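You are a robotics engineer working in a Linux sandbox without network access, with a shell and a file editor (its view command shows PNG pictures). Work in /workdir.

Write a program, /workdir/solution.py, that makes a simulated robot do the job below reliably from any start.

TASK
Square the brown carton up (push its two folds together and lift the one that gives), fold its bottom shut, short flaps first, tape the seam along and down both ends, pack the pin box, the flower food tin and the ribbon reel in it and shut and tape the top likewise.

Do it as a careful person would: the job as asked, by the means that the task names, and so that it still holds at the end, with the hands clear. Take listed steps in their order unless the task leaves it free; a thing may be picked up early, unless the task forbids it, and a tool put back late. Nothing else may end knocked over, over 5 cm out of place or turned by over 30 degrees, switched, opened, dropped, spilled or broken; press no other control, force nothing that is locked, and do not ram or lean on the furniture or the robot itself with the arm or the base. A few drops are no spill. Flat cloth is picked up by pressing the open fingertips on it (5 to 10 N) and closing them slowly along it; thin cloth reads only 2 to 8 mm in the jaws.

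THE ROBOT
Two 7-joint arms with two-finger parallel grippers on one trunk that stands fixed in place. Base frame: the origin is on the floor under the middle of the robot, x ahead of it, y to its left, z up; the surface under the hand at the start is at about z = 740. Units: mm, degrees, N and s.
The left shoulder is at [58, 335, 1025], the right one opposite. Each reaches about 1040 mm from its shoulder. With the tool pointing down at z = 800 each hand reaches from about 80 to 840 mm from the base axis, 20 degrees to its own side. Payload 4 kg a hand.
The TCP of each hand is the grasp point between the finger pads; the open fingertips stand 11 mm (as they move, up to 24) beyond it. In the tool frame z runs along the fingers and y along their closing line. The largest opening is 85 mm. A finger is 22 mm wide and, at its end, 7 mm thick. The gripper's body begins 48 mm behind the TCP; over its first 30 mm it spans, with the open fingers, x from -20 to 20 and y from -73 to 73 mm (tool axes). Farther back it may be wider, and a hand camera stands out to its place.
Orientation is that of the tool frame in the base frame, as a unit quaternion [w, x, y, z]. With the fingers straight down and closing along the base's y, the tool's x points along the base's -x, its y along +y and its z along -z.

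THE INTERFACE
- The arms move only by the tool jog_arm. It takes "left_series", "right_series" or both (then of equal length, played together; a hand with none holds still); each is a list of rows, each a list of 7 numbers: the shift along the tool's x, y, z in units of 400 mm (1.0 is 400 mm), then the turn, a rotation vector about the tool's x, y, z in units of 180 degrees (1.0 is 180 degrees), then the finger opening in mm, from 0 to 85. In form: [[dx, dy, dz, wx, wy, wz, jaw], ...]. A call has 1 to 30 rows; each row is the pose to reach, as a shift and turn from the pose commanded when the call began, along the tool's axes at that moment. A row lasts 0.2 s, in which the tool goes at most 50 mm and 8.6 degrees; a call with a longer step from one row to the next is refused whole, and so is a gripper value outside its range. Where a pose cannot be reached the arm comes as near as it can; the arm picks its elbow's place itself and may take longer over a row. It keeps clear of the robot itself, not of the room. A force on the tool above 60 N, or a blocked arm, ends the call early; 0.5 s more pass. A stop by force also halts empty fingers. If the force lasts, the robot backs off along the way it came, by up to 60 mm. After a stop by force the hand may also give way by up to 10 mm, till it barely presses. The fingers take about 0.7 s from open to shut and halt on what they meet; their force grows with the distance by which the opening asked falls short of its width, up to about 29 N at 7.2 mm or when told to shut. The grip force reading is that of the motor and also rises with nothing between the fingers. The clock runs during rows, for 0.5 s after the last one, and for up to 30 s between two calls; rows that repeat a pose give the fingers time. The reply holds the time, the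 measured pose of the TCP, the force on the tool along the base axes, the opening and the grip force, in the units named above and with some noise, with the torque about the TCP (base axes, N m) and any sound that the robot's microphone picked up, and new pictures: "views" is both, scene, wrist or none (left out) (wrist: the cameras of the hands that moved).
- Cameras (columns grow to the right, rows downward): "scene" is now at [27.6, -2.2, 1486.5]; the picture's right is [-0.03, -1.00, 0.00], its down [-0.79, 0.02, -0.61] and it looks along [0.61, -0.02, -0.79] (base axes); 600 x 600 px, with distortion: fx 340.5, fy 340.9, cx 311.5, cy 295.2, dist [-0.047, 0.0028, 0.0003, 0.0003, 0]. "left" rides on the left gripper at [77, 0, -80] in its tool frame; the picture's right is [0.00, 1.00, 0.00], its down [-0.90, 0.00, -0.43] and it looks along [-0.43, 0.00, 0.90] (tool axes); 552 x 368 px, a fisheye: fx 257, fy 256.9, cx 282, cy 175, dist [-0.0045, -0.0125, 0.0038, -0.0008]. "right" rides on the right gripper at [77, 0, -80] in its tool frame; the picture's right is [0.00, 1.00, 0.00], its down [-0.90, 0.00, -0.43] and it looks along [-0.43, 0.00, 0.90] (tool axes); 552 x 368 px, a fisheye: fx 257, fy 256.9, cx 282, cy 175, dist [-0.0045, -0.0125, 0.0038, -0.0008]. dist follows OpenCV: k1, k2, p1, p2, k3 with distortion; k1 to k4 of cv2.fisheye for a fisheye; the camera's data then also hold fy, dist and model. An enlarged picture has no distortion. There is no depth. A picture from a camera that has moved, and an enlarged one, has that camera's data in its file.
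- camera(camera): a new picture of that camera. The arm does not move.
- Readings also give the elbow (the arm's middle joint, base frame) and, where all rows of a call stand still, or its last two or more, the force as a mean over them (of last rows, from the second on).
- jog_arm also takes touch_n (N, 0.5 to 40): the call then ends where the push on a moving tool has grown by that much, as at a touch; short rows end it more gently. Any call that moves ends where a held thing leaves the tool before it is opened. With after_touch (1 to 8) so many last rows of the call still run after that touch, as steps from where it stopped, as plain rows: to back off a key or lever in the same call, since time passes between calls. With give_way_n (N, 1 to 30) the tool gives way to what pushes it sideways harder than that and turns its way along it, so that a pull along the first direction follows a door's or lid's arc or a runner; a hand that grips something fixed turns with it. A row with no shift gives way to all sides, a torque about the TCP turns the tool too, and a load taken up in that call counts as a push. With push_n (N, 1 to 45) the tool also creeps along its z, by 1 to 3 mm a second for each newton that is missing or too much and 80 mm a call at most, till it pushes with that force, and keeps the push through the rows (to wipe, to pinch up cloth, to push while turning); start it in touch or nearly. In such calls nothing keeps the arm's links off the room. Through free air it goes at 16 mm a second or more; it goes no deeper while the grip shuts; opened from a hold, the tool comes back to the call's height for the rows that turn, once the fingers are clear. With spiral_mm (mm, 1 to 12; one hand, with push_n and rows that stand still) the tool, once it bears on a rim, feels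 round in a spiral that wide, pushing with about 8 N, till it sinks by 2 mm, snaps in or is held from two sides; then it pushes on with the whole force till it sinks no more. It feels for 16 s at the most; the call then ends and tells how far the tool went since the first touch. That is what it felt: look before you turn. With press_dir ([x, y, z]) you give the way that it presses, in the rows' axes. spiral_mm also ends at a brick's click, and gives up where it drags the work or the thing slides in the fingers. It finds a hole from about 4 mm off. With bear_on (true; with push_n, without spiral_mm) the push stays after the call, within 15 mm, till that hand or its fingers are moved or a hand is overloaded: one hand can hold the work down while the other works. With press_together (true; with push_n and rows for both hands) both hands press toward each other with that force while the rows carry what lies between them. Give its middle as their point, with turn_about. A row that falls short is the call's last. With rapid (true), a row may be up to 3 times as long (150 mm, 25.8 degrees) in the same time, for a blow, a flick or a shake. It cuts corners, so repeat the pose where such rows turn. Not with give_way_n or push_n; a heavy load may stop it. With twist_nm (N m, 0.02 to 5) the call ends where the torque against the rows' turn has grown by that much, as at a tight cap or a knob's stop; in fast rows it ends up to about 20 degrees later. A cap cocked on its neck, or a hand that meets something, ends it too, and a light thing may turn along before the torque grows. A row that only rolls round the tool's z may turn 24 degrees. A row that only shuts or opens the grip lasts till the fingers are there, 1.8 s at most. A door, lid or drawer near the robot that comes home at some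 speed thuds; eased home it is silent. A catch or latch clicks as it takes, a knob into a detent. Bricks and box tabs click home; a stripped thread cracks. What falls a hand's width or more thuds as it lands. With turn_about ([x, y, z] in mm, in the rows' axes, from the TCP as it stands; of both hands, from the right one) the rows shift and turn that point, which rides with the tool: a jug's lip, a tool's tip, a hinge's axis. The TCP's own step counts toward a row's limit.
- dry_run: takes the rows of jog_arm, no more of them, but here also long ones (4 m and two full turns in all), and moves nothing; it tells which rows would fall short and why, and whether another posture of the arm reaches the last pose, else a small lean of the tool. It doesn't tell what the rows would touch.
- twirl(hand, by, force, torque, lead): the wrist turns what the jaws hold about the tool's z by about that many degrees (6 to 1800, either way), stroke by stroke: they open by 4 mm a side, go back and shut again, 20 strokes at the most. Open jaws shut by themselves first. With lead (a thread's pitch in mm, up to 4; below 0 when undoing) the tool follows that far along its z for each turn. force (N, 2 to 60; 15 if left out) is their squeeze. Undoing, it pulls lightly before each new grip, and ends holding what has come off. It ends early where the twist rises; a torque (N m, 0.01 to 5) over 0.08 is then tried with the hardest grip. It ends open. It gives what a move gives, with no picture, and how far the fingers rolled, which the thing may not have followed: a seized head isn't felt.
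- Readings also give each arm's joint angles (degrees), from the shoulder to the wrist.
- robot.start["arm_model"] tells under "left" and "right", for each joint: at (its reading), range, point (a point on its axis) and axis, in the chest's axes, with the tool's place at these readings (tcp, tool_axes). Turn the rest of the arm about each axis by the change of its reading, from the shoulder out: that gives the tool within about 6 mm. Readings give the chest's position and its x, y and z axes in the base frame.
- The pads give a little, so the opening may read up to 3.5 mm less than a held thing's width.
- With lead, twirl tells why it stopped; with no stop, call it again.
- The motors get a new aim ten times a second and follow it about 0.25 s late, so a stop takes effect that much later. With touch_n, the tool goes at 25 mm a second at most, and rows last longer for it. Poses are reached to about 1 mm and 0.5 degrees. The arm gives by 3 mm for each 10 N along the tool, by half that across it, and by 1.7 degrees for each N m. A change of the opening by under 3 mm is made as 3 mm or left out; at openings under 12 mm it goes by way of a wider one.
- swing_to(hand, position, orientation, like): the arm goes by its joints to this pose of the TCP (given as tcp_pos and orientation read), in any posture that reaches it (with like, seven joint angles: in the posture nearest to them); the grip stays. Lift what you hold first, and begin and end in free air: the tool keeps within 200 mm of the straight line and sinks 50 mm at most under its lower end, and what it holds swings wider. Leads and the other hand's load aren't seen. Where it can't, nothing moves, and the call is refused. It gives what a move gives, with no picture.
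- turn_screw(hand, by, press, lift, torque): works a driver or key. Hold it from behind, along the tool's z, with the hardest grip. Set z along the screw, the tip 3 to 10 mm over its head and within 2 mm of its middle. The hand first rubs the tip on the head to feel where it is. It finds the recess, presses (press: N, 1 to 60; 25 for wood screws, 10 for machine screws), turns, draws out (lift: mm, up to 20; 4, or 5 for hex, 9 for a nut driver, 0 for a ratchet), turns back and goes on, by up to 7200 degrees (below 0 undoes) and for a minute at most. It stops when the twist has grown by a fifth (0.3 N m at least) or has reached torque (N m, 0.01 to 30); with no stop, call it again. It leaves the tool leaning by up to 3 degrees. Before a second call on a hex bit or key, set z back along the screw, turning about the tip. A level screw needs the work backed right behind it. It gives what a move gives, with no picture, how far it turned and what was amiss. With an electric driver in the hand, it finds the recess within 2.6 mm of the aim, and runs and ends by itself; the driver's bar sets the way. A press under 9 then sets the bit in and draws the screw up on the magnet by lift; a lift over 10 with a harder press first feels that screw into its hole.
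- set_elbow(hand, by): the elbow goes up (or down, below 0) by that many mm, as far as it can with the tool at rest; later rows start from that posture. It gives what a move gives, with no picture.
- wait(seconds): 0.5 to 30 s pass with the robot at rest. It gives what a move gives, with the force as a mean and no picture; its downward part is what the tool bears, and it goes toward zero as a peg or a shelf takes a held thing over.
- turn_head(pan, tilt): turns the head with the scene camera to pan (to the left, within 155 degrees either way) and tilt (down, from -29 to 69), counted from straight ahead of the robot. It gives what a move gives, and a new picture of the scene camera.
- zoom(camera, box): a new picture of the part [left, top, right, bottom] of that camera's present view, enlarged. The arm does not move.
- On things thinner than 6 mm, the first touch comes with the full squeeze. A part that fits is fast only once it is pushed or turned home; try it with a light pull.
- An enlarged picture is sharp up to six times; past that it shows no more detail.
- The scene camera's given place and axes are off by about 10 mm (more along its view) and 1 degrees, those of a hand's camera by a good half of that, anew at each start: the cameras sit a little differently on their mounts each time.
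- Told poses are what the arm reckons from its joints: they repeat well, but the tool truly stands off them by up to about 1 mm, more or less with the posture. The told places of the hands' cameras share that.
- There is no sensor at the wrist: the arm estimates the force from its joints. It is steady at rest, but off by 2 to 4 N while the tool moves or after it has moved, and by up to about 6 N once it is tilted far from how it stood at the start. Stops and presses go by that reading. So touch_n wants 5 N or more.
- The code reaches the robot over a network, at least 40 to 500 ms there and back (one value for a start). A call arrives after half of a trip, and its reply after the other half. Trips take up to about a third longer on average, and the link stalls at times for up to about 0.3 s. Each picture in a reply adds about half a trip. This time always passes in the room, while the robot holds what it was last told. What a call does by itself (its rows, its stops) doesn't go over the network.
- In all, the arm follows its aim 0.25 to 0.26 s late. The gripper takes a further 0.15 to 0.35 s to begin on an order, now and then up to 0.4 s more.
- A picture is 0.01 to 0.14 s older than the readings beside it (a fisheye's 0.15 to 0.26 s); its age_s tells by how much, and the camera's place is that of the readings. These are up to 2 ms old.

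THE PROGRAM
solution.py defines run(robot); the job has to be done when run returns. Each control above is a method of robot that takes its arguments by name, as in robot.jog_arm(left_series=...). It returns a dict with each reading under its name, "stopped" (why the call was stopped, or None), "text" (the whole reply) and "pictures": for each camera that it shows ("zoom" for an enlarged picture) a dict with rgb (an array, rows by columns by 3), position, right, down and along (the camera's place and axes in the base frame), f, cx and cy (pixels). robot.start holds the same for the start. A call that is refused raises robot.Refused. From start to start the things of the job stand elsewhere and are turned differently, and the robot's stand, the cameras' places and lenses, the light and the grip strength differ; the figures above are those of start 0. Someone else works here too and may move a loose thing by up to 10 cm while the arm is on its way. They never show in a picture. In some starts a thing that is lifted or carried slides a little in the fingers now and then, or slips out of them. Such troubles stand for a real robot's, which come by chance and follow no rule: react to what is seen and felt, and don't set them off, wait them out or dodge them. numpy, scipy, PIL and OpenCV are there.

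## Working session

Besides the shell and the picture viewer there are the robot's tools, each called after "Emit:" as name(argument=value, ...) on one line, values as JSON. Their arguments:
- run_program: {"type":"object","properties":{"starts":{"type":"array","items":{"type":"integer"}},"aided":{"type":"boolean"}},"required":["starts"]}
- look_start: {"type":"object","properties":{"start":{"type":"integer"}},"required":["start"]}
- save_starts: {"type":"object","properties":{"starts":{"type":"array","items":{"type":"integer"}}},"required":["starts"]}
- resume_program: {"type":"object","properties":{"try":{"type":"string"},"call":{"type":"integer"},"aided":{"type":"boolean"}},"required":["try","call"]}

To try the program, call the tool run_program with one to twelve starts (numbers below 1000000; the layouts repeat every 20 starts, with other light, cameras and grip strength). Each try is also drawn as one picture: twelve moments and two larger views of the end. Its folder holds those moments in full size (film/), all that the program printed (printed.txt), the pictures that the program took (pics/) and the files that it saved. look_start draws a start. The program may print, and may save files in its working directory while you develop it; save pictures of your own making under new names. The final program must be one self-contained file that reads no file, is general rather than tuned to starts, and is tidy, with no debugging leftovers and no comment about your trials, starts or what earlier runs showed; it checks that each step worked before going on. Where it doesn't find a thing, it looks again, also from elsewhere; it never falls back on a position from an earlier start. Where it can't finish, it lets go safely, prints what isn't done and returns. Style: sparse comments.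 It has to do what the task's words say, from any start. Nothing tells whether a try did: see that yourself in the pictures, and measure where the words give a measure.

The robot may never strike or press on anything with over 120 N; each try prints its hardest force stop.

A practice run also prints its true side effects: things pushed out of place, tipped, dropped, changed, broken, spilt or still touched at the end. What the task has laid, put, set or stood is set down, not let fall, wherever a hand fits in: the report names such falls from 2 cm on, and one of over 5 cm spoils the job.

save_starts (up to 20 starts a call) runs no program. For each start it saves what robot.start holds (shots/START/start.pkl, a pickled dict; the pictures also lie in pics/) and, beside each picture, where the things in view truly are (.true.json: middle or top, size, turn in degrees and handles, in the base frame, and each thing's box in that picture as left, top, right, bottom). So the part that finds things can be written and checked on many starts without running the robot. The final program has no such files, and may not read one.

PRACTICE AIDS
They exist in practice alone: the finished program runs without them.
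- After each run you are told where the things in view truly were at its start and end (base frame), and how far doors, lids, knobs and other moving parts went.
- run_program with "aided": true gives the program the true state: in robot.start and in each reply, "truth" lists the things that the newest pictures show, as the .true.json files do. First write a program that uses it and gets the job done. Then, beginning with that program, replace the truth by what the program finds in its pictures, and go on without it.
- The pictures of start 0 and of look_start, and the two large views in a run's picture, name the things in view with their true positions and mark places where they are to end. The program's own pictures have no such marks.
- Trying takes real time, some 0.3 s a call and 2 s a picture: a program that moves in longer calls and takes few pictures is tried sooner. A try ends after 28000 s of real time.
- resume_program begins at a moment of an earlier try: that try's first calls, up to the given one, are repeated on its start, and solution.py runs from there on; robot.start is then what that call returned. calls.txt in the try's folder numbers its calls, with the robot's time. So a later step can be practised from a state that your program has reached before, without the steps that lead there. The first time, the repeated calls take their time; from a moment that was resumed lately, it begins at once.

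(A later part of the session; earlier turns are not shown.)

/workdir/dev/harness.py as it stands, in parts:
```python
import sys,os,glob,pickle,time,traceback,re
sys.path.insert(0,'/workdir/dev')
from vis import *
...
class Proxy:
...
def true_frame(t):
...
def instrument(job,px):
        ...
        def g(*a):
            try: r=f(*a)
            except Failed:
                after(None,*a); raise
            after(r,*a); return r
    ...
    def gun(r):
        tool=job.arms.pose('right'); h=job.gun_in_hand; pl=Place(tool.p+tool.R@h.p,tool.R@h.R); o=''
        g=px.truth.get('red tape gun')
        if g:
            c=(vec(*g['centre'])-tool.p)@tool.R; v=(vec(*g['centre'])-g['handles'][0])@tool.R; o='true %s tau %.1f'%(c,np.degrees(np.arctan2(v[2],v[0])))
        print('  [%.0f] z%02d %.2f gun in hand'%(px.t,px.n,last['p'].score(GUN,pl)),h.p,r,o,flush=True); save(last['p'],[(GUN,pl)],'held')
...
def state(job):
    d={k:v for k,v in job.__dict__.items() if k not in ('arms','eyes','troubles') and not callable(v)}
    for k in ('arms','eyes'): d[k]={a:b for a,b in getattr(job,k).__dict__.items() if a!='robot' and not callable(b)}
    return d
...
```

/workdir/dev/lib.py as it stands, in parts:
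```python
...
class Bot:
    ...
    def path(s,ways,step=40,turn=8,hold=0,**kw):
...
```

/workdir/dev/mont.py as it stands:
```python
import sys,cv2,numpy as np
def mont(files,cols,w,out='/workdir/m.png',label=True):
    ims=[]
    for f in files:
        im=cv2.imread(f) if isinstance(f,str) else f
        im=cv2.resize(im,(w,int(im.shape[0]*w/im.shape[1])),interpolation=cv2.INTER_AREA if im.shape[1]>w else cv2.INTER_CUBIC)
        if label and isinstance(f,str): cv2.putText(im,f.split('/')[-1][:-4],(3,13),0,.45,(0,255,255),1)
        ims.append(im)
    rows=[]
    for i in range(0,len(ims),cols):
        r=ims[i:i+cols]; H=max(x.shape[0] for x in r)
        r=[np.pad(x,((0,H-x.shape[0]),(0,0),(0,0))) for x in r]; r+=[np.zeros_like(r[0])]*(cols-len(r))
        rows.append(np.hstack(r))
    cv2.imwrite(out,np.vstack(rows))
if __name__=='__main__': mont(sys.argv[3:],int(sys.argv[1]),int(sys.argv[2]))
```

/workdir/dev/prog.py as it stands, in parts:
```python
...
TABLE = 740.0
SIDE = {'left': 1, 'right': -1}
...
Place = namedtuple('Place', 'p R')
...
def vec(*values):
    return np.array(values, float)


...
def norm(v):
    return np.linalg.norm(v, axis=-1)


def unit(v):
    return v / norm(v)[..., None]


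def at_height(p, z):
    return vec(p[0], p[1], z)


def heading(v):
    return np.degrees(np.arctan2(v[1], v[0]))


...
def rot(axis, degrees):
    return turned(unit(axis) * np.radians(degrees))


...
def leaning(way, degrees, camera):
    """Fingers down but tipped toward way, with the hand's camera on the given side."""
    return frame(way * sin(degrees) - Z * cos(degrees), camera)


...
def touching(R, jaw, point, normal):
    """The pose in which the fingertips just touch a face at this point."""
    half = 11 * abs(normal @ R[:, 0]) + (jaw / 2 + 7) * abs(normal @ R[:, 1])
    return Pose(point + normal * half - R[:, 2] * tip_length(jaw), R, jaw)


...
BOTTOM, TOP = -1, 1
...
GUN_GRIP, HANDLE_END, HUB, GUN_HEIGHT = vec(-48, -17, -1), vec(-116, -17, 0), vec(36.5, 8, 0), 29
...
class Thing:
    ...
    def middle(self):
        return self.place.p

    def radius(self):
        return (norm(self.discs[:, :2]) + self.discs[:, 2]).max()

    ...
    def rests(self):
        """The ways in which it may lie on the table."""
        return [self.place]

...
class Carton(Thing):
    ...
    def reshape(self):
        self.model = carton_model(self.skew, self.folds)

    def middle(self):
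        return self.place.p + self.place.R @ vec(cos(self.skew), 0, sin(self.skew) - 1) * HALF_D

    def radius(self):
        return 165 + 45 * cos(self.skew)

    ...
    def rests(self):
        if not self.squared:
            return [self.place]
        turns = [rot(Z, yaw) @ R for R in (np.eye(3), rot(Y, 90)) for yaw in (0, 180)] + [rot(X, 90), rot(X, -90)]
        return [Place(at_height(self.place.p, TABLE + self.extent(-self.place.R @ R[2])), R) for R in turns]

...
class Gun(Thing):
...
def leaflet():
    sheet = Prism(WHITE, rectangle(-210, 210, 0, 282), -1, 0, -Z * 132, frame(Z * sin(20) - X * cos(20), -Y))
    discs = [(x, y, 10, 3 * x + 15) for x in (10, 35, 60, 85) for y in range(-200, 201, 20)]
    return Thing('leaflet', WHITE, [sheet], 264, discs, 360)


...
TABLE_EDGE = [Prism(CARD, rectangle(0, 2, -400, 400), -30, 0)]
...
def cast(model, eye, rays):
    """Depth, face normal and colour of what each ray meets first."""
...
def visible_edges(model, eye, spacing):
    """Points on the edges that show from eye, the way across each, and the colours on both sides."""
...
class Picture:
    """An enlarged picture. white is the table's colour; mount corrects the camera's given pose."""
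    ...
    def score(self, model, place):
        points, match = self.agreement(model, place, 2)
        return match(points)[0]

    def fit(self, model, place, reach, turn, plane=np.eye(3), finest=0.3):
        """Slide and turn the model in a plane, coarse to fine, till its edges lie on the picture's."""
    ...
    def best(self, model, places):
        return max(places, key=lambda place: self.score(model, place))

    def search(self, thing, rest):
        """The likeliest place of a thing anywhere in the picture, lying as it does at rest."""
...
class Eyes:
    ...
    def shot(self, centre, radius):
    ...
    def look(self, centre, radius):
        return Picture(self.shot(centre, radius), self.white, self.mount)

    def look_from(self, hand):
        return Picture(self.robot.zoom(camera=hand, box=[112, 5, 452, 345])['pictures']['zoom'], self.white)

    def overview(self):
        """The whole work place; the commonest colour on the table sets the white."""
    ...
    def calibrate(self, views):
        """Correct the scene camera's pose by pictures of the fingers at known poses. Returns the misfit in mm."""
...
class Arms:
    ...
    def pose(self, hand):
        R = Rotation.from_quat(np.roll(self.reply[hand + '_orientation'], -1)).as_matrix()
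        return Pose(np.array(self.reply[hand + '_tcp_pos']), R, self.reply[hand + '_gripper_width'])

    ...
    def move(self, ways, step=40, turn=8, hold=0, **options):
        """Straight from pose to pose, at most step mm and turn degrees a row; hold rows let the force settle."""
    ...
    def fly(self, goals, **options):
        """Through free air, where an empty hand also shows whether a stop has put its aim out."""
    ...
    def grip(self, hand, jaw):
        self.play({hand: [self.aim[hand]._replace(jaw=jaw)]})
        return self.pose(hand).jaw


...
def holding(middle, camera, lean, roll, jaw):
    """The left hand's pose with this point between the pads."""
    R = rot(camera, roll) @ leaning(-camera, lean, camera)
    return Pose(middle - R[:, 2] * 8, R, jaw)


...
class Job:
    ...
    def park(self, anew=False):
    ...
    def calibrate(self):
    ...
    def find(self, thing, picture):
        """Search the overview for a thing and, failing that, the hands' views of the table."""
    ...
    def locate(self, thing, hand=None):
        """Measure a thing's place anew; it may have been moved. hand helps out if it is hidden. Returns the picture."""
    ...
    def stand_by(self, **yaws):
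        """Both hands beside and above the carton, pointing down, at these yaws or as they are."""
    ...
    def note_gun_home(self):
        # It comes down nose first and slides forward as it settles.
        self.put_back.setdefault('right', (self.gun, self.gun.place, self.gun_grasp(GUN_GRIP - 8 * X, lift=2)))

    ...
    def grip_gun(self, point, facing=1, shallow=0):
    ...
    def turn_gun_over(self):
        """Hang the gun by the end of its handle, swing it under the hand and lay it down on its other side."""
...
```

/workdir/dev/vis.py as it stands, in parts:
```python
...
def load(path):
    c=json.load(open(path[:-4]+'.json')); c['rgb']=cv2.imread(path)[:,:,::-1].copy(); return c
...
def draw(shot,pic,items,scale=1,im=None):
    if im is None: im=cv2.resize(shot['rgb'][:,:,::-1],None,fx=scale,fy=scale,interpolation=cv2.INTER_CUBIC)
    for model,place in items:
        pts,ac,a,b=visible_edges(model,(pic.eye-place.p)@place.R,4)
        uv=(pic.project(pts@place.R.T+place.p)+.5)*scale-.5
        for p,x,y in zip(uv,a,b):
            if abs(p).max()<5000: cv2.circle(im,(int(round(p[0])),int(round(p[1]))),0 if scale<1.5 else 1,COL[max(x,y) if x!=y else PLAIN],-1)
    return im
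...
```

View /workdir/m.png

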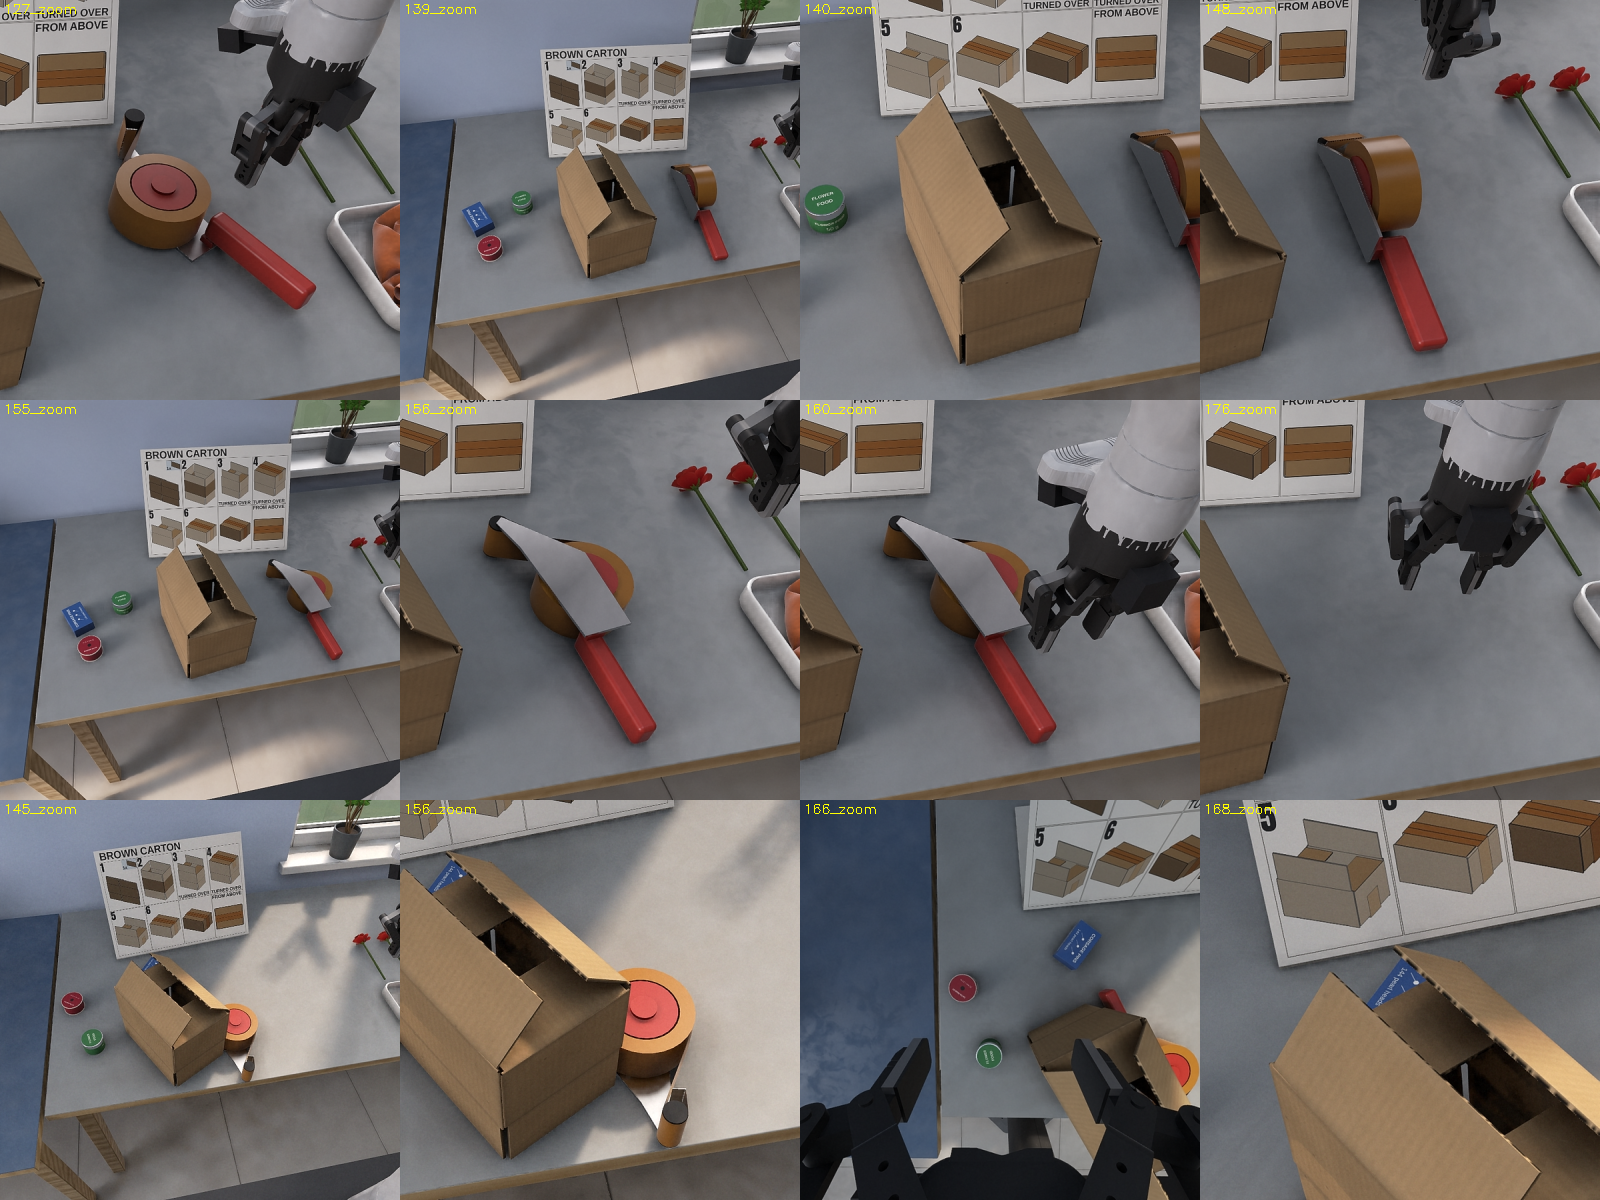

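```bash
cd /workdir; cat >> dev/harness.py <<'EOF'
def fresh(robot,end=BOTTOM,home=None,cache=None):
    """A job rebuilt from the scene, with the long flaps of this end folded."""
    px=Proxy(robot); job=Job(px); job.arms.aim={h:job.arms.pose(h) for h in SIDE}; instrument(job,px)
    job.calibrate(); job.park(); p=job.eyes.overview()
    line=p.fit(TABLE_EDGE,Place(vec(370,-130,TABLE),np.eye(3)),130,8); job.edge=line.p[0]-(line.p[1]+130)*line.R[0,1]/line.R[1,1]
    job.leaflet.place=p.best(job.leaflet.model,[p.fit(job.leaflet.model,Place(vec(x,y,job.leaflet.place.p[2]),np.eye(3)),110,20,finest=1) for x in (700,830) for y in (-250,-50)])
    c=job.carton; c.skew=88; c.squared=True; c.folds[end]=[46,90,46,90]
    if end==TOP:
        c.folds[BOTTOM]=[90]*4; job.taped.add(BOTTOM)
        for t in job.goods: t.packed=True
    c.reshape(); c.place=true_frame(px.truth); job.spot=vec(510,-135,TABLE)
    for t in job.goods:
        for k,v in px.truth.items():
            if k.endswith(t.name) and 'centre' in v: t.place=Place(vec(*v['centre']),rot(Z,v['yaw']))
    if home:
        job.gun.place=Place(vec(*home[:2],TABLE+29),rot(Z,home[2])); job.note_gun_home()
    return job,px
def film(job,px,centre=(520,-350,860),radius=330):
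    play=job.arms.play
    def p2(*a,**k):
        try: return play(*a,**k)
        finally:
            who=[f.name+':%d'%f.lineno for f in traceback.extract_stack() if f.filename.endswith('prog.py') and f.name not in ('play','move','together','shift','fly','grip')][-1:]
            s=job.eyes.shot(vec(*centre),radius); cv2.imwrite('f%02d.jpg'%px.n,s['rgb'][...,::-1]); g=px.truth.get('red tape gun')
            print('  f%02d'%px.n,who,job.arms.pose('right').p.round(),'w',job.arms.pose('right').jaw,g and (g['centre'],g['yaw'],g['tilt']))
    job.arms.play=p2
    return lambda: setattr(job.arms,'play',play)
EOF
cat > solution.py <<'EOF'
import sys; sys.path.insert(0,'/workdir/dev')
from harness import *
def run(robot):
    job,px=fresh(robot,home=(583,-467,24))
    job.find(job.gun,job.eyes.overview())
    film(job,px)
    job.turn_gun_over()
EOF
```

```text
(no output)
```

Emit:
resume_program(try="070_start101", call=125, aided=true)

```text
start 101: the program ran to its end; ended at 370 s after 38 calls; force stops 0; side effects: tape gun on the floor; picture: runs/071_start101/film.png
truly, at the start (base frame, mm): brown carton middle [632.0, -116.0, 742.0], turned -107.0 degrees; pin box middle [611.0, 165.0, 754.0], turned 25.0 degrees; brown carton inside top [589.0, -103.0, 813.0], turned -107.0 degrees; flower food tin middle [639.0, 52.0, 760.0], turned -78.0 degrees; ribbon reel middle [517.0, 134.0, 755.0], turned 102.0 degrees; brown carton back bottom flap middle [509.0, -225.0, 751.0], turned to 0.0 degrees (shut 90.0, open 0.0); brown carton back wall middle [591.0, -250.0, 751.0], turned to 178.0 degrees (shut 90.0, open 0.0); red tape gun middle [583.0, -467.0, 769.0], turned 24.0 degrees; brown carton back top flap middle [674.0, -275.0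, 751.0], turned to 0.0 degrees (shut 90.0, open 0.0); brown carton front bottom flap middle [549.0, -91.0, 742.0], turned to 0.0 degrees (shut 90.0, open 0.0); brown carton left bottom flap middle [562.0, -64.0, 748.0], turned to 0.0 degrees (shut 90.0, open 0.0); brown carton left wall middle [641.0, -87.0, 748.0], turned to 2.0 degrees (shut 90.0, open 0.0); brown carton front top flap middle [715.0, -141.0, 742.0], turned to 0.0 degrees (shut 90.0, open 0.0); brown carton left top flap middle [719.0, -111.0, 748.0], turned to 0.0 degrees (shut 90.0, open 0.0)
truly, at the end (base frame, mm): brown carton middle [524.0, -198.0, 861.0], turned 13.0 degrees; pin box middle [611.0, 165.0, 754.0], turned 25.0 degrees; brown carton inside top [508.0, -128.0, 906.0], turned 13.0 degrees; flower food tin middle [639.0, 52.0, 760.0], turned -78.0 degrees; ribbon reel middle [517.0, 134.0, 755.0], turned 102.0 degrees; brown carton back bottom flap middle [504.0, -81.0, 938.0], turned to 44.3 degrees (shut 90.0, open 0.0); brown carton front bottom flap middle [519.0, -173.0, 937.0], turned to 45.9 degrees (shut 90.0, open 0.0); brown carton left bottom flap middle [447.0, -144.0, 908.0], turned to 89.7 degrees (shut 90.0, open 0.0); brown carton left wall middle [412.0, -150.0, 861.0], turned to 87.2 degrees (shut 90.0, open 0.0); brown carton back wall middle [499.0, -57.0, 861.0], turned to 92.8 degrees (shut 90.0, open 0.0); brown carton front top flap middle [524.0, -198.0, 775.0], turned to 0.2 degrees (shut 90.0, open 0.0); brown carton left top flap middle [412.0, -150.0, 779.0], turned to 0.0 degrees (shut 90.0, open 0.0); brown carton right bottom flap middle [576.0, -111.0, 908.0], turned to 90.7 degrees (shut 90.0, open 0.0); brown carton right wall middle [611.0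, -105.0, 861.0], turned to 87.2 degrees (shut 90.0, open 0.0); brown carton back top flap middle [499.0, -57.0, 775.0], turned to 0.7 degrees (shut 90.0, open 0.0); brown carton right top flap middle [611.0, -105.0, 779.0], turned to -0.0 degrees (shut 90.0, open 0.0)
truly, parts that move: brown carton back bottom flap turns from 90 (shut) to 0 (open) degrees: 0 at the start, 0 to 88.2 on the way, 44.3 at the end; brown carton back wall turns from 90 (shut) to 0 (open) degrees: 178 at the start, 45 to 178 on the way, 92.8 at the end; brown carton back top flap turns from 90 (shut) to 0 (open) degrees: 0 at the start, -0.1 to 0.7 on the way, 0.7 at the end; brown carton front bottom flap turns from 90 (shut) to 0 (open) degrees: 0 at the start, 0 to 90.3 on the way, 45.9 at the end; brown carton left bottom flap turns from 90 (shut) to 0 (open) degrees: 0 at the start, 0 to 149.2 on the way, 89.7 at the end; brown carton left wall turns from 90 (shut) to 0 (open) degrees: 2 at the start, 2 to 135 on the way, 87.2 at the end; brown carton front top flap turns from 90 (shut) to 0 (open) degrees: 0 at the start, 0 to 0.8 on the way, 0.2 at the end; brown carton left top flap turns from 90 (shut) to 0 (open) degrees: 0 at the start, 0 to 0 on the way, 0 at the end
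   swing left [-31.5, 11.7, -36.5, 93.2, 7.2, 77.6, -5.8] 
   swing right [-46.7, 14.6, -35.2, 89.9, 8.6, 78.2, 10.5] 
  [314] z06 1.01 tape gun [ 542.6 -432.7  767. ] yaw 6.5 ERR [-0.4 -0.7  0. ] -0.5 tilt 176 
  f07 ['stand_by:925'] [ 512. -405. 1010.] w 58.4 ([543.0, -432.0, 767.0], 7.0, 176)
  f08 ['approach:913'] [ 426. -429.  899.] w 50.4 ([543.0, -432.0, 767.0], 7.0, 176)
  [335] z09 0.92 tape gun [ 542.4 -431.9  767. ] yaw 6.9 ERR [-0.6  0.1  0. ] -0.1 tilt 176 
  f10 ['grip_gun:1322'] [ 426. -429.  834.] w 50.4 ([543.0, -432.0, 767.0], 7.0, 176)
  f11 ['grip_gun:1323'] [ 426. -429.  769.] w 50.4 ([543.0, -432.0, 767.0], 7.0, 176)
  f12 ['grip_gun:1325'] [ 426. -429.  770.] w 22.0 ([543.0, -433.0, 767.0], 7.0, 176)
  f13 ['turn_gun_over:1341'] [ 521. -418.  965.] w 22.0 ([639.0, -421.0, 946.0], 7.0, 175)
  f14 ['turn_gun_over:1342'] [ 522. -418. 1030.] w 22.0 ([640.0, -421.0, 1007.0], 7.0, 174)
  f15 ['turn_gun_over:1344'] [ 653. -444. 1041.] w 22.0 ([629.0, -420.0, 923.0], 165.0, 109)
  f16 ['turn_gun_over:1345'] [ 441. -388.  827.] w 22.0 ([338.0, -343.0, 778.0], 165.0, 161)
   ![366] ['turn_gun_over:1346'] stopped in row 12 (right hand): the force on the tool changed by as much as was asked; the commanded pose now lies on the row's line, as far along as the tool got
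  f17 ['turn_gun_over:1346'] [ 438. -386.  784.] w 22.0 ([329.0, -340.0, 750.0], 165.0, 169)
  f18 ['turn_gun_over:1348'] [ 437. -387.  783.] w 50.4 None
  f19 ['turn_gun_over:1349'] [ 437. -387.  913.] w 50.4 None
```

```bash
cd /workdir; cat > solution.py <<'EOF'
import sys; sys.path.insert(0,'/workdir/dev')
from harness import *
def run(robot):
    job,px=fresh(robot,home=(583,-467,24))
    job.find(job.gun,job.eyes.overview()); a=job.arms
    job.grip_gun(HANDLE_END,1,11)
    print('shut',a.pose('right').jaw,a.reply['right_gripper_force'])
    for j in (15,18,21,10,20,10,22,10,23,10,24):
        a.grip('right',j); a.move({'right':[a.aim['right']]},hold=2); print(j,a.pose('right').jaw,a.reply['right_gripper_force'])
EOF
```

```text
(no output)
```

Emit:
resume_program(try="070_start101", call=125, aided=true)

```text
start 101: the program ran to its end; ended at 367 s after 41 calls; force stops 0; side effects: none; picture: runs/072_start101/film.png
truly, at the start (base frame, mm): brown carton middle [632.0, -116.0, 742.0], turned -107.0 degrees; pin box middle [611.0, 165.0, 754.0], turned 25.0 degrees; brown carton inside top [589.0, -103.0, 813.0], turned -107.0 degrees; flower food tin middle [639.0, 52.0, 760.0], turned -78.0 degrees; ribbon reel middle [517.0, 134.0, 755.0], turned 102.0 degrees; brown carton back bottom flap middle [509.0, -225.0, 751.0], turned to 0.0 degrees (shut 90.0, open 0.0); brown carton back wall middle [591.0, -250.0, 751.0], turned to 178.0 degrees (shut 90.0, open 0.0); red tape gun middle [583.0, -467.0, 769.0], turned 24.0 degrees; brown carton back top flap middle [674.0, -275.0, 751.0], turned to 0.0 degrees (shut 90.0, open 0.0); brown carton front bottom flap middle [549.0, -91.0, 742.0], turned to 0.0 degrees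 (shut 90.0, open 0.0); brown carton left bottom flap middle [562.0, -64.0, 748.0], turned to 0.0 degrees (shut 90.0, open 0.0); brown carton left wall middle [641.0, -87.0, 748.0], turned to 2.0 degrees (shut 90.0, open 0.0); brown carton front top flap middle [715.0, -141.0, 742.0], turned to 0.0 degrees (shut 90.0, open 0.0); brown carton left top flap middle [719.0, -111.0, 748.0], turned to 0.0 degrees (shut 90.0, open 0.0)
truly, at the end (base frame, mm): brown carton middle [523.0, -206.0, 861.0], turned 11.0 degrees; pin box middle [611.0, 165.0, 754.0], turned 25.0 degrees; brown carton inside top [510.0, -135.0, 906.0], turned 11.0 degrees; flower food tin middle [639.0, 52.0, 760.0], turned -78.0 degrees; ribbon reel middle [517.0, 134.0, 755.0], turned 102.0 degrees; red tape gun middle [542.0, -432.0, 767.0], turned 7.0 degrees; brown carton back bottom flap middle [508.0, -88.0, 938.0], turned to 44.4 degrees (shut 90.0, open 0.0); brown carton front top flap middle [523.0, -206.0, 775.0], turned to 0.4 degrees (shut 90.0, open 0.0); brown carton back wall middle [503.0, -64.0, 861.0], turned to 92.8 degrees (shut 90.0, open 0.0); brown carton left top flap middle [413.0, -153.0, 779.0], turned to 0.0 degrees (shut 90.0, open 0.0); brown carton right bottom flap middle [578.0, -121.0, 908.0], turned to 90.7 degrees (shut 90.0, open 0.0); square dish middle [482.0, -710.0, 755.0], turned -90.0 degrees; orange napkin middle [474.0, -713.0, 760.0], its own corners [[501.0, -738.0, 745.0], [548.0, -779.0, 751.0], [410.0, -736.0, 753.0], [407.0, -645.0, 744.0]], 16% lying open; brown carton left wall middle [413.0, -153.0, 861.0], turned to 87.2 degrees (shut 90.0, open 0.0); brown carton left bottom flap middle [448.0, -148.0, 908.0], turned to 89.7 degrees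 (shut 90.0, open 0.0); brown carton back top flap middle [503.0, -64.0, 775.0], turned to 0.5 degrees (shut 90.0, open 0.0)
truly, parts that move: brown carton back bottom flap turns from 90 (shut) to 0 (open) degrees: 0 at the start, 0 to 44.4 on the way, 44.4 at the end; brown carton back wall turns from 90 (shut) to 0 (open) degrees: 178 at the start, 92.8 to 178 on the way, 92.8 at the end; brown carton back top flap turns from 90 (shut) to 0 (open) degrees: 0 at the start, 0 to 0.5 on the way, 0.5 at the end; brown carton front bottom flap turns from 90 (shut) to 0 (open) degrees: 0 at the start, 0 to 45.9 on the way, 45.9 at the end; brown carton left bottom flap turns from 90 (shut) to 0 (open) degrees: 0 at the start, 0 to 89.7 on the way, 89.7 at the end; brown carton left wall turns from 90 (shut) to 0 (open) degrees: 2 at the start, 2 to 87.2 on the way, 87.2 at the end; brown carton front top flap turns from 90 (shut) to 0 (open) degrees: 0 at the start, 0 to 0.4 on the way, 0.4 at the end; brown carton left top flap turns from 90 (shut) to 0 (open) degrees: 0 at the start, 0 to 0 on the way, 0 at the end
   swing left [-31.5, 11.7, -36.5, 93.2, 7.2, 77.6, -5.8] 
   swing right [-46.7, 14.6, -35.2, 89.9, 8.6, 78.2, 10.5] 
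  [314] z06 1.00 tape gun [ 542.6 -432.7  767. ] yaw 6.4 ERR [-0.4 -0.7  0. ] -0.6 tilt 176 
  [333] z07 0.92 tape gun [ 542.3 -432.3  767. ] yaw 6.7 ERR [-0.7 -0.3  0. ] -0.3 tilt 176 
shut 22.0 44.6
15 22.0 43.3
18 22.0 18.6
21 22.0 5.3
10 22.0 41.6
20 22.0 10.2
10 22.0 42.4
22 22.0 0.9
10 22.0 41.8
23 22.8 0.1
10 22.0 43.9
24 24.4 0.0
```

```bash
cd /workdir; cat > solution.py <<'EOF'
import sys; sys.path.insert(0,'/workdir/dev')
from harness import *
def run(robot):
    job,px=fresh(robot,home=(659,-468,3))
    job.locate(job.carton); pickle.dump(state(job),open('st.pkl','wb'))
    g=job.gun; a=job.arms
    job.eyes.overview(); t=px.truth['red tape gun']; g.place=Place(vec(*t['centre']),rot(Z,t['yaw'])); print(px.n)
    job.eyes.look(g.middle(),g.radius()+50); print(px.n)
    for y in (-130,-420):
        a.fly({'right': holding(vec(620, y, 1050), X, -20, 0, 85)}); job.eyes.look_from('right'); print(px.n); job.park()
    job.stand_by(right=-270)
    hub = at_height(g.place.p + g.place.R @ HUB, TABLE + 54 + 110)
    a.fly({'right':touching(leaning(Y, 12, -Y), 80, hub, Z)})
    job.eyes.look(g.middle(),g.radius()+50); job.eyes.look_from('right'); print(px.n)
EOF
```

```text
(no output)
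```

Emit:
resume_program(try="070_start117", call=114, aided=true)

```text
start 117: the program crashed; ended at 320 s after 6 calls; force stops 1, the hardest at 68 N; side effects: none; picture: runs/073_start117/film.png
truly, at the start (base frame, mm): brown carton middle [499.0, -101.0, 742.0], turned -78.0 degrees; pin box middle [734.0, -28.0, 754.0], turned 145.0 degrees; brown carton inside top [456.0, -110.0, 813.0], turned -78.0 degrees; flower food tin middle [517.0, 142.0, 760.0], turned 13.0 degrees; ribbon reel middle [649.0, 195.0, 755.0], turned 54.0 degrees; brown carton back bottom flap middle [444.0, -256.0, 751.0], turned to 0.0 degrees (shut 90.0, open 0.0); brown carton back wall middle [528.0, -238.0, 751.0], turned to 178.0 degrees (shut 90.0, open 0.0); brown carton back top flap middle [613.0, -220.0, 751.0], turned to 0.0 degrees (shut 90.0, open 0.0); brown carton front bottom flap middle [415.0, -119.0, 742.0], turned to 0.0 degrees (shut 90.0, open 0.0); brown carton left bottom flap middle [412.0, -89.0, 748.0], turned to 0.0 degrees (shut 90.0, open 0.0); brown carton left wall middle [493.0, -72.0, 748.0], turned to 2.0 degrees (shut 90.0, open 0.0); brown carton front top flap middle [584.0, -83.0, 742.0], turned to 0.0 degrees (shut 90.0, open 0.0); brown carton left top flap middle [574.0, -54.0, 748.0], turned to 0.0 degrees (shut 90.0, open 0.0); red tape gun middle [659.0, -468.0, 769.0], turned 3.0 degrees
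truly, at the end (base frame, mm): brown carton middle [557.0, -137.0, 863.0], turned 19.0 degrees; pin box middle [734.0, -28.0, 754.0], turned 145.0 degrees; brown carton inside top [534.0, -67.0, 904.0], turned 19.0 degrees; flower food tin middle [517.0, 142.0, 760.0], turned 13.0 degrees; ribbon reel middle [649.0, 195.0, 755.0], turned 54.0 degrees; brown carton back bottom flap middle [517.0, -22.0, 932.0], turned to 45.6 degrees (shut 90.0, open 0.0); brown carton right bottom flap middle [596.0, -47.0, 905.0], turned to 89.8 degrees (shut 90.0, open 0.0); brown carton back wall middle [509.0, -2.0, 856.0], turned to 89.2 degrees (shut 90.0, open 0.0); brown carton front bottom flap middle [549.0, -109.0, 937.0], turned to 46.0 degrees (shut 90.0, open 0.0); red tape gun middle [536.0, -199.0, 769.0], turned -161.0 degrees; brown carton left bottom flap middle [470.0, -88.0, 906.0], turned to 90.6 degrees (shut 90.0, open 0.0); brown carton back top flap middle [504.0, 11.0, 773.0], turned to -30.1 degrees (shut 90.0, open 0.0); brown carton front top flap middle [557.0, -141.0, 776.0], turned to 0.8 degrees (shut 90.0, open 0.0); brown carton right top flap middle [620.0, -45.0, 777.0], turned to 17.1 degrees (shut 90.0, open 0.0); brown carton left wall middle [437.0, -102.0, 860.0], turned to 90.8 degrees (shut 90.0, open 0.0); brown carton left top flap middle [434.0, -108.0, 778.0], turned to -5.6 degrees (shut 90.0, open 0.0)
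truly, parts that move: brown carton back bottom flap turns from 90 (shut) to 0 (open) degrees: 0 at the start, 0 to 89.2 on the way, 45.6 at the end; brown carton back wall turns from 90 (shut) to 0 (open) degrees: 178 at the start, 45 to 178 on the way, 89.2 at the end; brown carton back top flap turns from 90 (shut) to 0 (open) degrees: 0 at the start, -30.1 to 1.4 on the way, -30.1 at the end; brown carton front bottom flap turns from 90 (shut) to 0 (open) degrees: 0 at the start, 0 to 90.4 on the way, 46 at the end; brown carton left bottom flap turns from 90 (shut) to 0 (open) degrees: 0 at the start, 0 to 151.1 on the way, 90.6 at the end; brown carton left wall turns from 90 (shut) to 0 (open) degrees: 2 at the start, 2 to 135 on the way, 90.8 at the end; brown carton front top flap turns from 90 (shut) to 0 (open) degrees: 0 at the start, 0 to 1 on the way, 0.8 at the end; brown carton left top flap turns from 90 (shut) to 0 (open) degrees: 0 at the start, -5.6 to 0 on the way, -5.6 at the end
   swing left [-31.1, 11.8, -35.9, 93.2, 6.9, 77.6, -5.7] 
   swing right [-47.4, 14.9, -36.2, 89.8, 9.0, 78.3, 10.1] 
   ![320] ['fly:647'] stopped in row 7 (left hand): the force on the tool passed its limit at 68 N (the readings are from after the stop); the commanded pose is now the measured one
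Traceback (most recent call last):
  File "solution.py", line 4, in run
    job,px=fresh(robot,home=(659,-468,3))
           ~~~~~^^^^^^^^^^^^^^^^^^^^^^^^^
  File "/workdir/dev/harness.py", line 171, in fresh
    job.calibrate(); job.park(); p=job.eyes.overview()
    ~~~~~~~~~~~~~^^
  File "/workdir/dev/prog.py", line 815, in calibrate
    self.arms.fly(goals, hold=2)
    ~~~~~~~~~~~~~^^^^^^^^^^^^^^^
  File "/workdir/dev/prog.py", line 647, in fly
    self.move({hand: [swept(hand, self.aim[hand], goal, k / count) for k in range(1, count + 1)]
    ~~~~~~~~~^^^^^^^^^^^^^^^^^^^^^^^^^^^^^^^^^^^^^^^^^^^^^^^^^^^^^^^^^^^^^^^^^^^^^^^^^^^^^^^^^^^
  File "/workdir/dev/prog.py", line 633, in move
    return self.play({hand: poses[1:] + poses[-1:] * hold for hand, poses in rows.items()}, **options)
           ~~~~~~~~~^^^^^^^^^^^^^^^^^^^^^^^^^^^^^^^^^^^^^^^^^^^^^^^^^^^^^^^^^^^^^^^^^^^^^^^^^^^^^^^^^^
  File "/workdir/dev/prog.py", line 614, in play
    raise Failed(stopped)
prog.Failed: stopped in row 7 (left hand): the force on the tool passed its limit at 68 N (the readings are from after the stop); the commanded pose is now the measured one
```

```bash
cd /workdir; python3 - <<'EOF'
s=open('dev/harness.py').read()
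s=s.replace("""    job.calibrate(); job.park(); p=job.eyes.overview()
""","""    import inspect,textwrap; d=dict(prog.__dict__); exec(textwrap.dedent(inspect.getsource(Job.calibrate)).replace('(580, 880), (400, 880)','(600, 1030), (380, 1030)'),d)
    d['calibrate'](job); job.park(); p=job.eyes.overview()
""")
open('dev/harness.py','w').write(s)
EOF
```

```text
(no output)
```

Emit:
resume_program(try="070_start117", call=114, aided=true)

```text
start 117: the program ran to its end; ended at 354 s after 24 calls; force stops 0; side effects: none; picture: runs/074_start117/film.png
truly, at the start (base frame, mm): brown carton middle [499.0, -101.0, 742.0], turned -78.0 degrees; pin box middle [734.0, -28.0, 754.0], turned 145.0 degrees; brown carton inside top [456.0, -110.0, 813.0], turned -78.0 degrees; flower food tin middle [517.0, 142.0, 760.0], turned 13.0 degrees; ribbon reel middle [649.0, 195.0, 755.0], turned 54.0 degrees; brown carton back bottom flap middle [444.0, -256.0, 751.0], turned to 0.0 degrees (shut 90.0, open 0.0); brown carton back wall middle [528.0, -238.0, 751.0], turned to 178.0 degrees (shut 90.0, open 0.0); brown carton back top flap middle [613.0, -220.0, 751.0], turned to 0.0 degrees (shut 90.0, open 0.0); brown carton front bottom flap middle [415.0, -119.0, 742.0], turned to 0.0 degrees (shut 90.0, open 0.0); brown carton left bottom flap middle [412.0, -89.0, 748.0], turned to 0.0 degrees (shut 90.0, open 0.0); brown carton left wall middle [493.0, -72.0, 748.0], turned to 2.0 degrees (shut 90.0, open 0.0); brown carton front top flap middle [584.0, -83.0, 742.0], turned to 0.0 degrees (shut 90.0, open 0.0); brown carton left top flap middle [574.0, -54.0, 748.0], turned to 0.0 degrees (shut 90.0, open 0.0); red tape gun middle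 [659.0, -468.0, 769.0], turned 3.0 degrees
truly, at the end (base frame, mm): brown carton middle [531.0, -111.0, 861.0], turned 30.0 degrees; pin box middle [734.0, -28.0, 754.0], turned 145.0 degrees; brown carton inside top [495.0, -49.0, 906.0], turned 30.0 degrees; flower food tin middle [517.0, 142.0, 760.0], turned 13.0 degrees; ribbon reel middle [649.0, 195.0, 755.0], turned 54.0 degrees; brown carton front bottom flap middle [518.0, -89.0, 937.0], turned to 46.3 degrees (shut 90.0, open 0.0); brown carton left bottom flap middle [441.0, -83.0, 908.0], turned to 90.9 degrees (shut 90.0, open 0.0); brown carton left wall middle [410.0, -99.0, 861.0], turned to 87.2 degrees (shut 90.0, open 0.0); red tape gun middle [521.0, -173.0, 769.0], turned -151.0 degrees; brown carton front top flap middle [531.0, -111.0, 775.0], turned to 0.1 degrees (shut 90.0, open 0.0); brown carton left top flap middle [410.0, -99.0, 779.0], turned to 0.0 degrees (shut 90.0, open 0.0); brown carton back bottom flap middle [477.0, -6.0, 937.0], turned to 45.4 degrees (shut 90.0, open 0.0); brown carton right bottom flap middle [554.0, -13.0, 908.0], turned to 90.1 degrees (shut 90.0, open 0.0); brown carton back wall middle [464.0, 16.0, 861.0], turned to 92.8 degrees (shut 90.0, open 0.0); brown carton right wall middle [585.0, 4.0, 861.0], turned to 87.2 degrees (shut 90.0, open 0.0); brown carton back top flap middle [464.0, 15.0, 775.0], turned to 1.4 degrees (shut 90.0, open 0.0)
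truly, parts that move: brown carton back bottom flap turns from 90 (shut) to 0 (open) degrees: 0 at the start, 0 to 45.4 on the way, 45.4 at the end; brown carton back wall turns from 90 (shut) to 0 (open) degrees: 178 at the start, 92.8 to 178 on the way, 92.8 at the end; brown carton back top flap turns from 90 (shut) to 0 (open) degrees: 0 at the start, 0 to 1.4 on the way, 1.4 at the end; brown carton front bottom flap turns from 90 (shut) to 0 (open) degrees: 0 at the start, 0 to 46.3 on the way, 46.3 at the end; brown carton left bottom flap turns from 90 (shut) to 0 (open) degrees: 0 at the start, 0 to 90.9 on the way, 90.9 at the end; brown carton left wall turns from 90 (shut) to 0 (open) degrees: 2 at the start, 2 to 87.2 on the way, 87.2 at the end; brown carton front top flap turns from 90 (shut) to 0 (open) degrees: 0 at the start, 0 to 0.1 on the way, 0.1 at the end; brown carton left top flap turns from 90 (shut) to 0 (open) degrees: 0 at the start, 0 to 0 on the way, 0 at the end
   swing left [-31.1, 11.8, -35.9, 93.2, 6.9, 77.6, -5.7] 
   swing right [-47.4, 14.9, -36.2, 89.8, 9.0, 78.3, 10.1] 
  [330] z05 1.17 carton [495.  -49.4 861. ] yaw 30.4 skew 88 ERR [-0.3 -0.6  0. ] [ 0.   0.  -0.2] true skew 87 folds 46/90/45/90 ?/?/?/? 
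6
7
8
9
11
```

```bash
cd /workdir; cat > /tmp/t.py <<'EOF'
import sys,pickle,time,glob; sys.path.insert(0,'/workdir/dev')
from vis import *
from mont import mont
g=Gun(); run='074_start117'
st=pickle.load(open('/workdir/runs/%s/st.pkl'%run,'rb')); c=st['carton']
ims=[]
def shown(p,place):
    pts=visible_edges(g.model,(p.eye-place.p)@place.R,6)[0]@place.R.T+place.p
    d=cast(c.model,(p.eye-c.place.p)@c.place.R,unit(pts-p.eye)@c.place.R)[0]
    return np.mean(d>norm(pts-p.eye))
for n in range(6,12):
    d=pickle.load(open('/workdir/runs/%s/z%02d.pkl'%(run,n),'rb')); s=d['shot']; s['rgb']=cv2.imdecode(s['rgb'],1)
    p=Picture(s,st['eyes']['white'],st['eyes']['mount'] if d['camera']=='scene' else np.zeros(6)); print(n,d['camera'])
    pl=[p.search(g,r) for r in g.rests()]
    pl.append(p.fit(g.model,Place(vec(521,-173,769),rot(Z,-151)),14,5))
    for q in pl: print('  ',round(p.score(g.model,q),2),round(shown(p,q),2),q.p.round(),round(heading(q.R[:,0])))
    ims.append(draw(s,p,[(g.model,p.best(g.model,pl))]))
mont(ims,3,480)
EOF
python3 /tmp/t.py
```

```text
6 scene
   0.45 0.49 [ 523. -175.  769.] -151
   0.25 0.9 [787. -70. 767.] -97
   0.31 0.99 [842.  60. 789.] -170
   0.37 0.74 [797.  49. 785.] 6
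   0.45 0.49 [ 522. -175.  769.] -151
7 scene
   0.62 0.49 [ 522. -176.  769.] -151
   0.23 0.4 [ 605. -142.  767.] -135
   0.32 0.49 [ 515. -174.  789.] -160
   0.26 0.67 [ 569. -197.  785.] 31
   0.61 0.49 [ 522. -176.  769.] -151
8 right
   1.04 0.97 [ 522. -168.  769.] -151
   0.26 1.0 [688. -78. 767.] 28
   0.42 1.0 [674. -77. 789.] 24
   0.29 0.79 [ 503. -129.  785.] -170
   1.04 0.97 [ 522. -167.  769.] -151
9 right
   0.63 0.98 [ 524. -170.  769.] -150
   0.37 0.83 [ 509. -136.  767.] -148
   0.28 0.99 [679. -99. 789.] 10
   0.25 0.95 [ 523. -144.  785.] -147
   0.63 0.98 [ 524. -170.  769.] -150
10 scene
   0.57 0.49 [ 522. -176.  769.] -151
   0.28 0.4 [ 604. -138.  767.] -145
   0.3 1.0 [ 624. -316.  789.] 147
   0.25 0.84 [ 792. -122.  785.] 99
   0.57 0.49 [ 522. -176.  769.] -151
11 right
   1.39 1.0 [ 526. -172.  769.] -151
   0.38 0.99 [ 526. -173.  767.] -128
   0.43 1.0 [ 555. -165.  789.] -138
   0.32 0.95 [ 504. -153.  785.] -152
   1.39 1.0 [ 526. -172.  769.] -151
```

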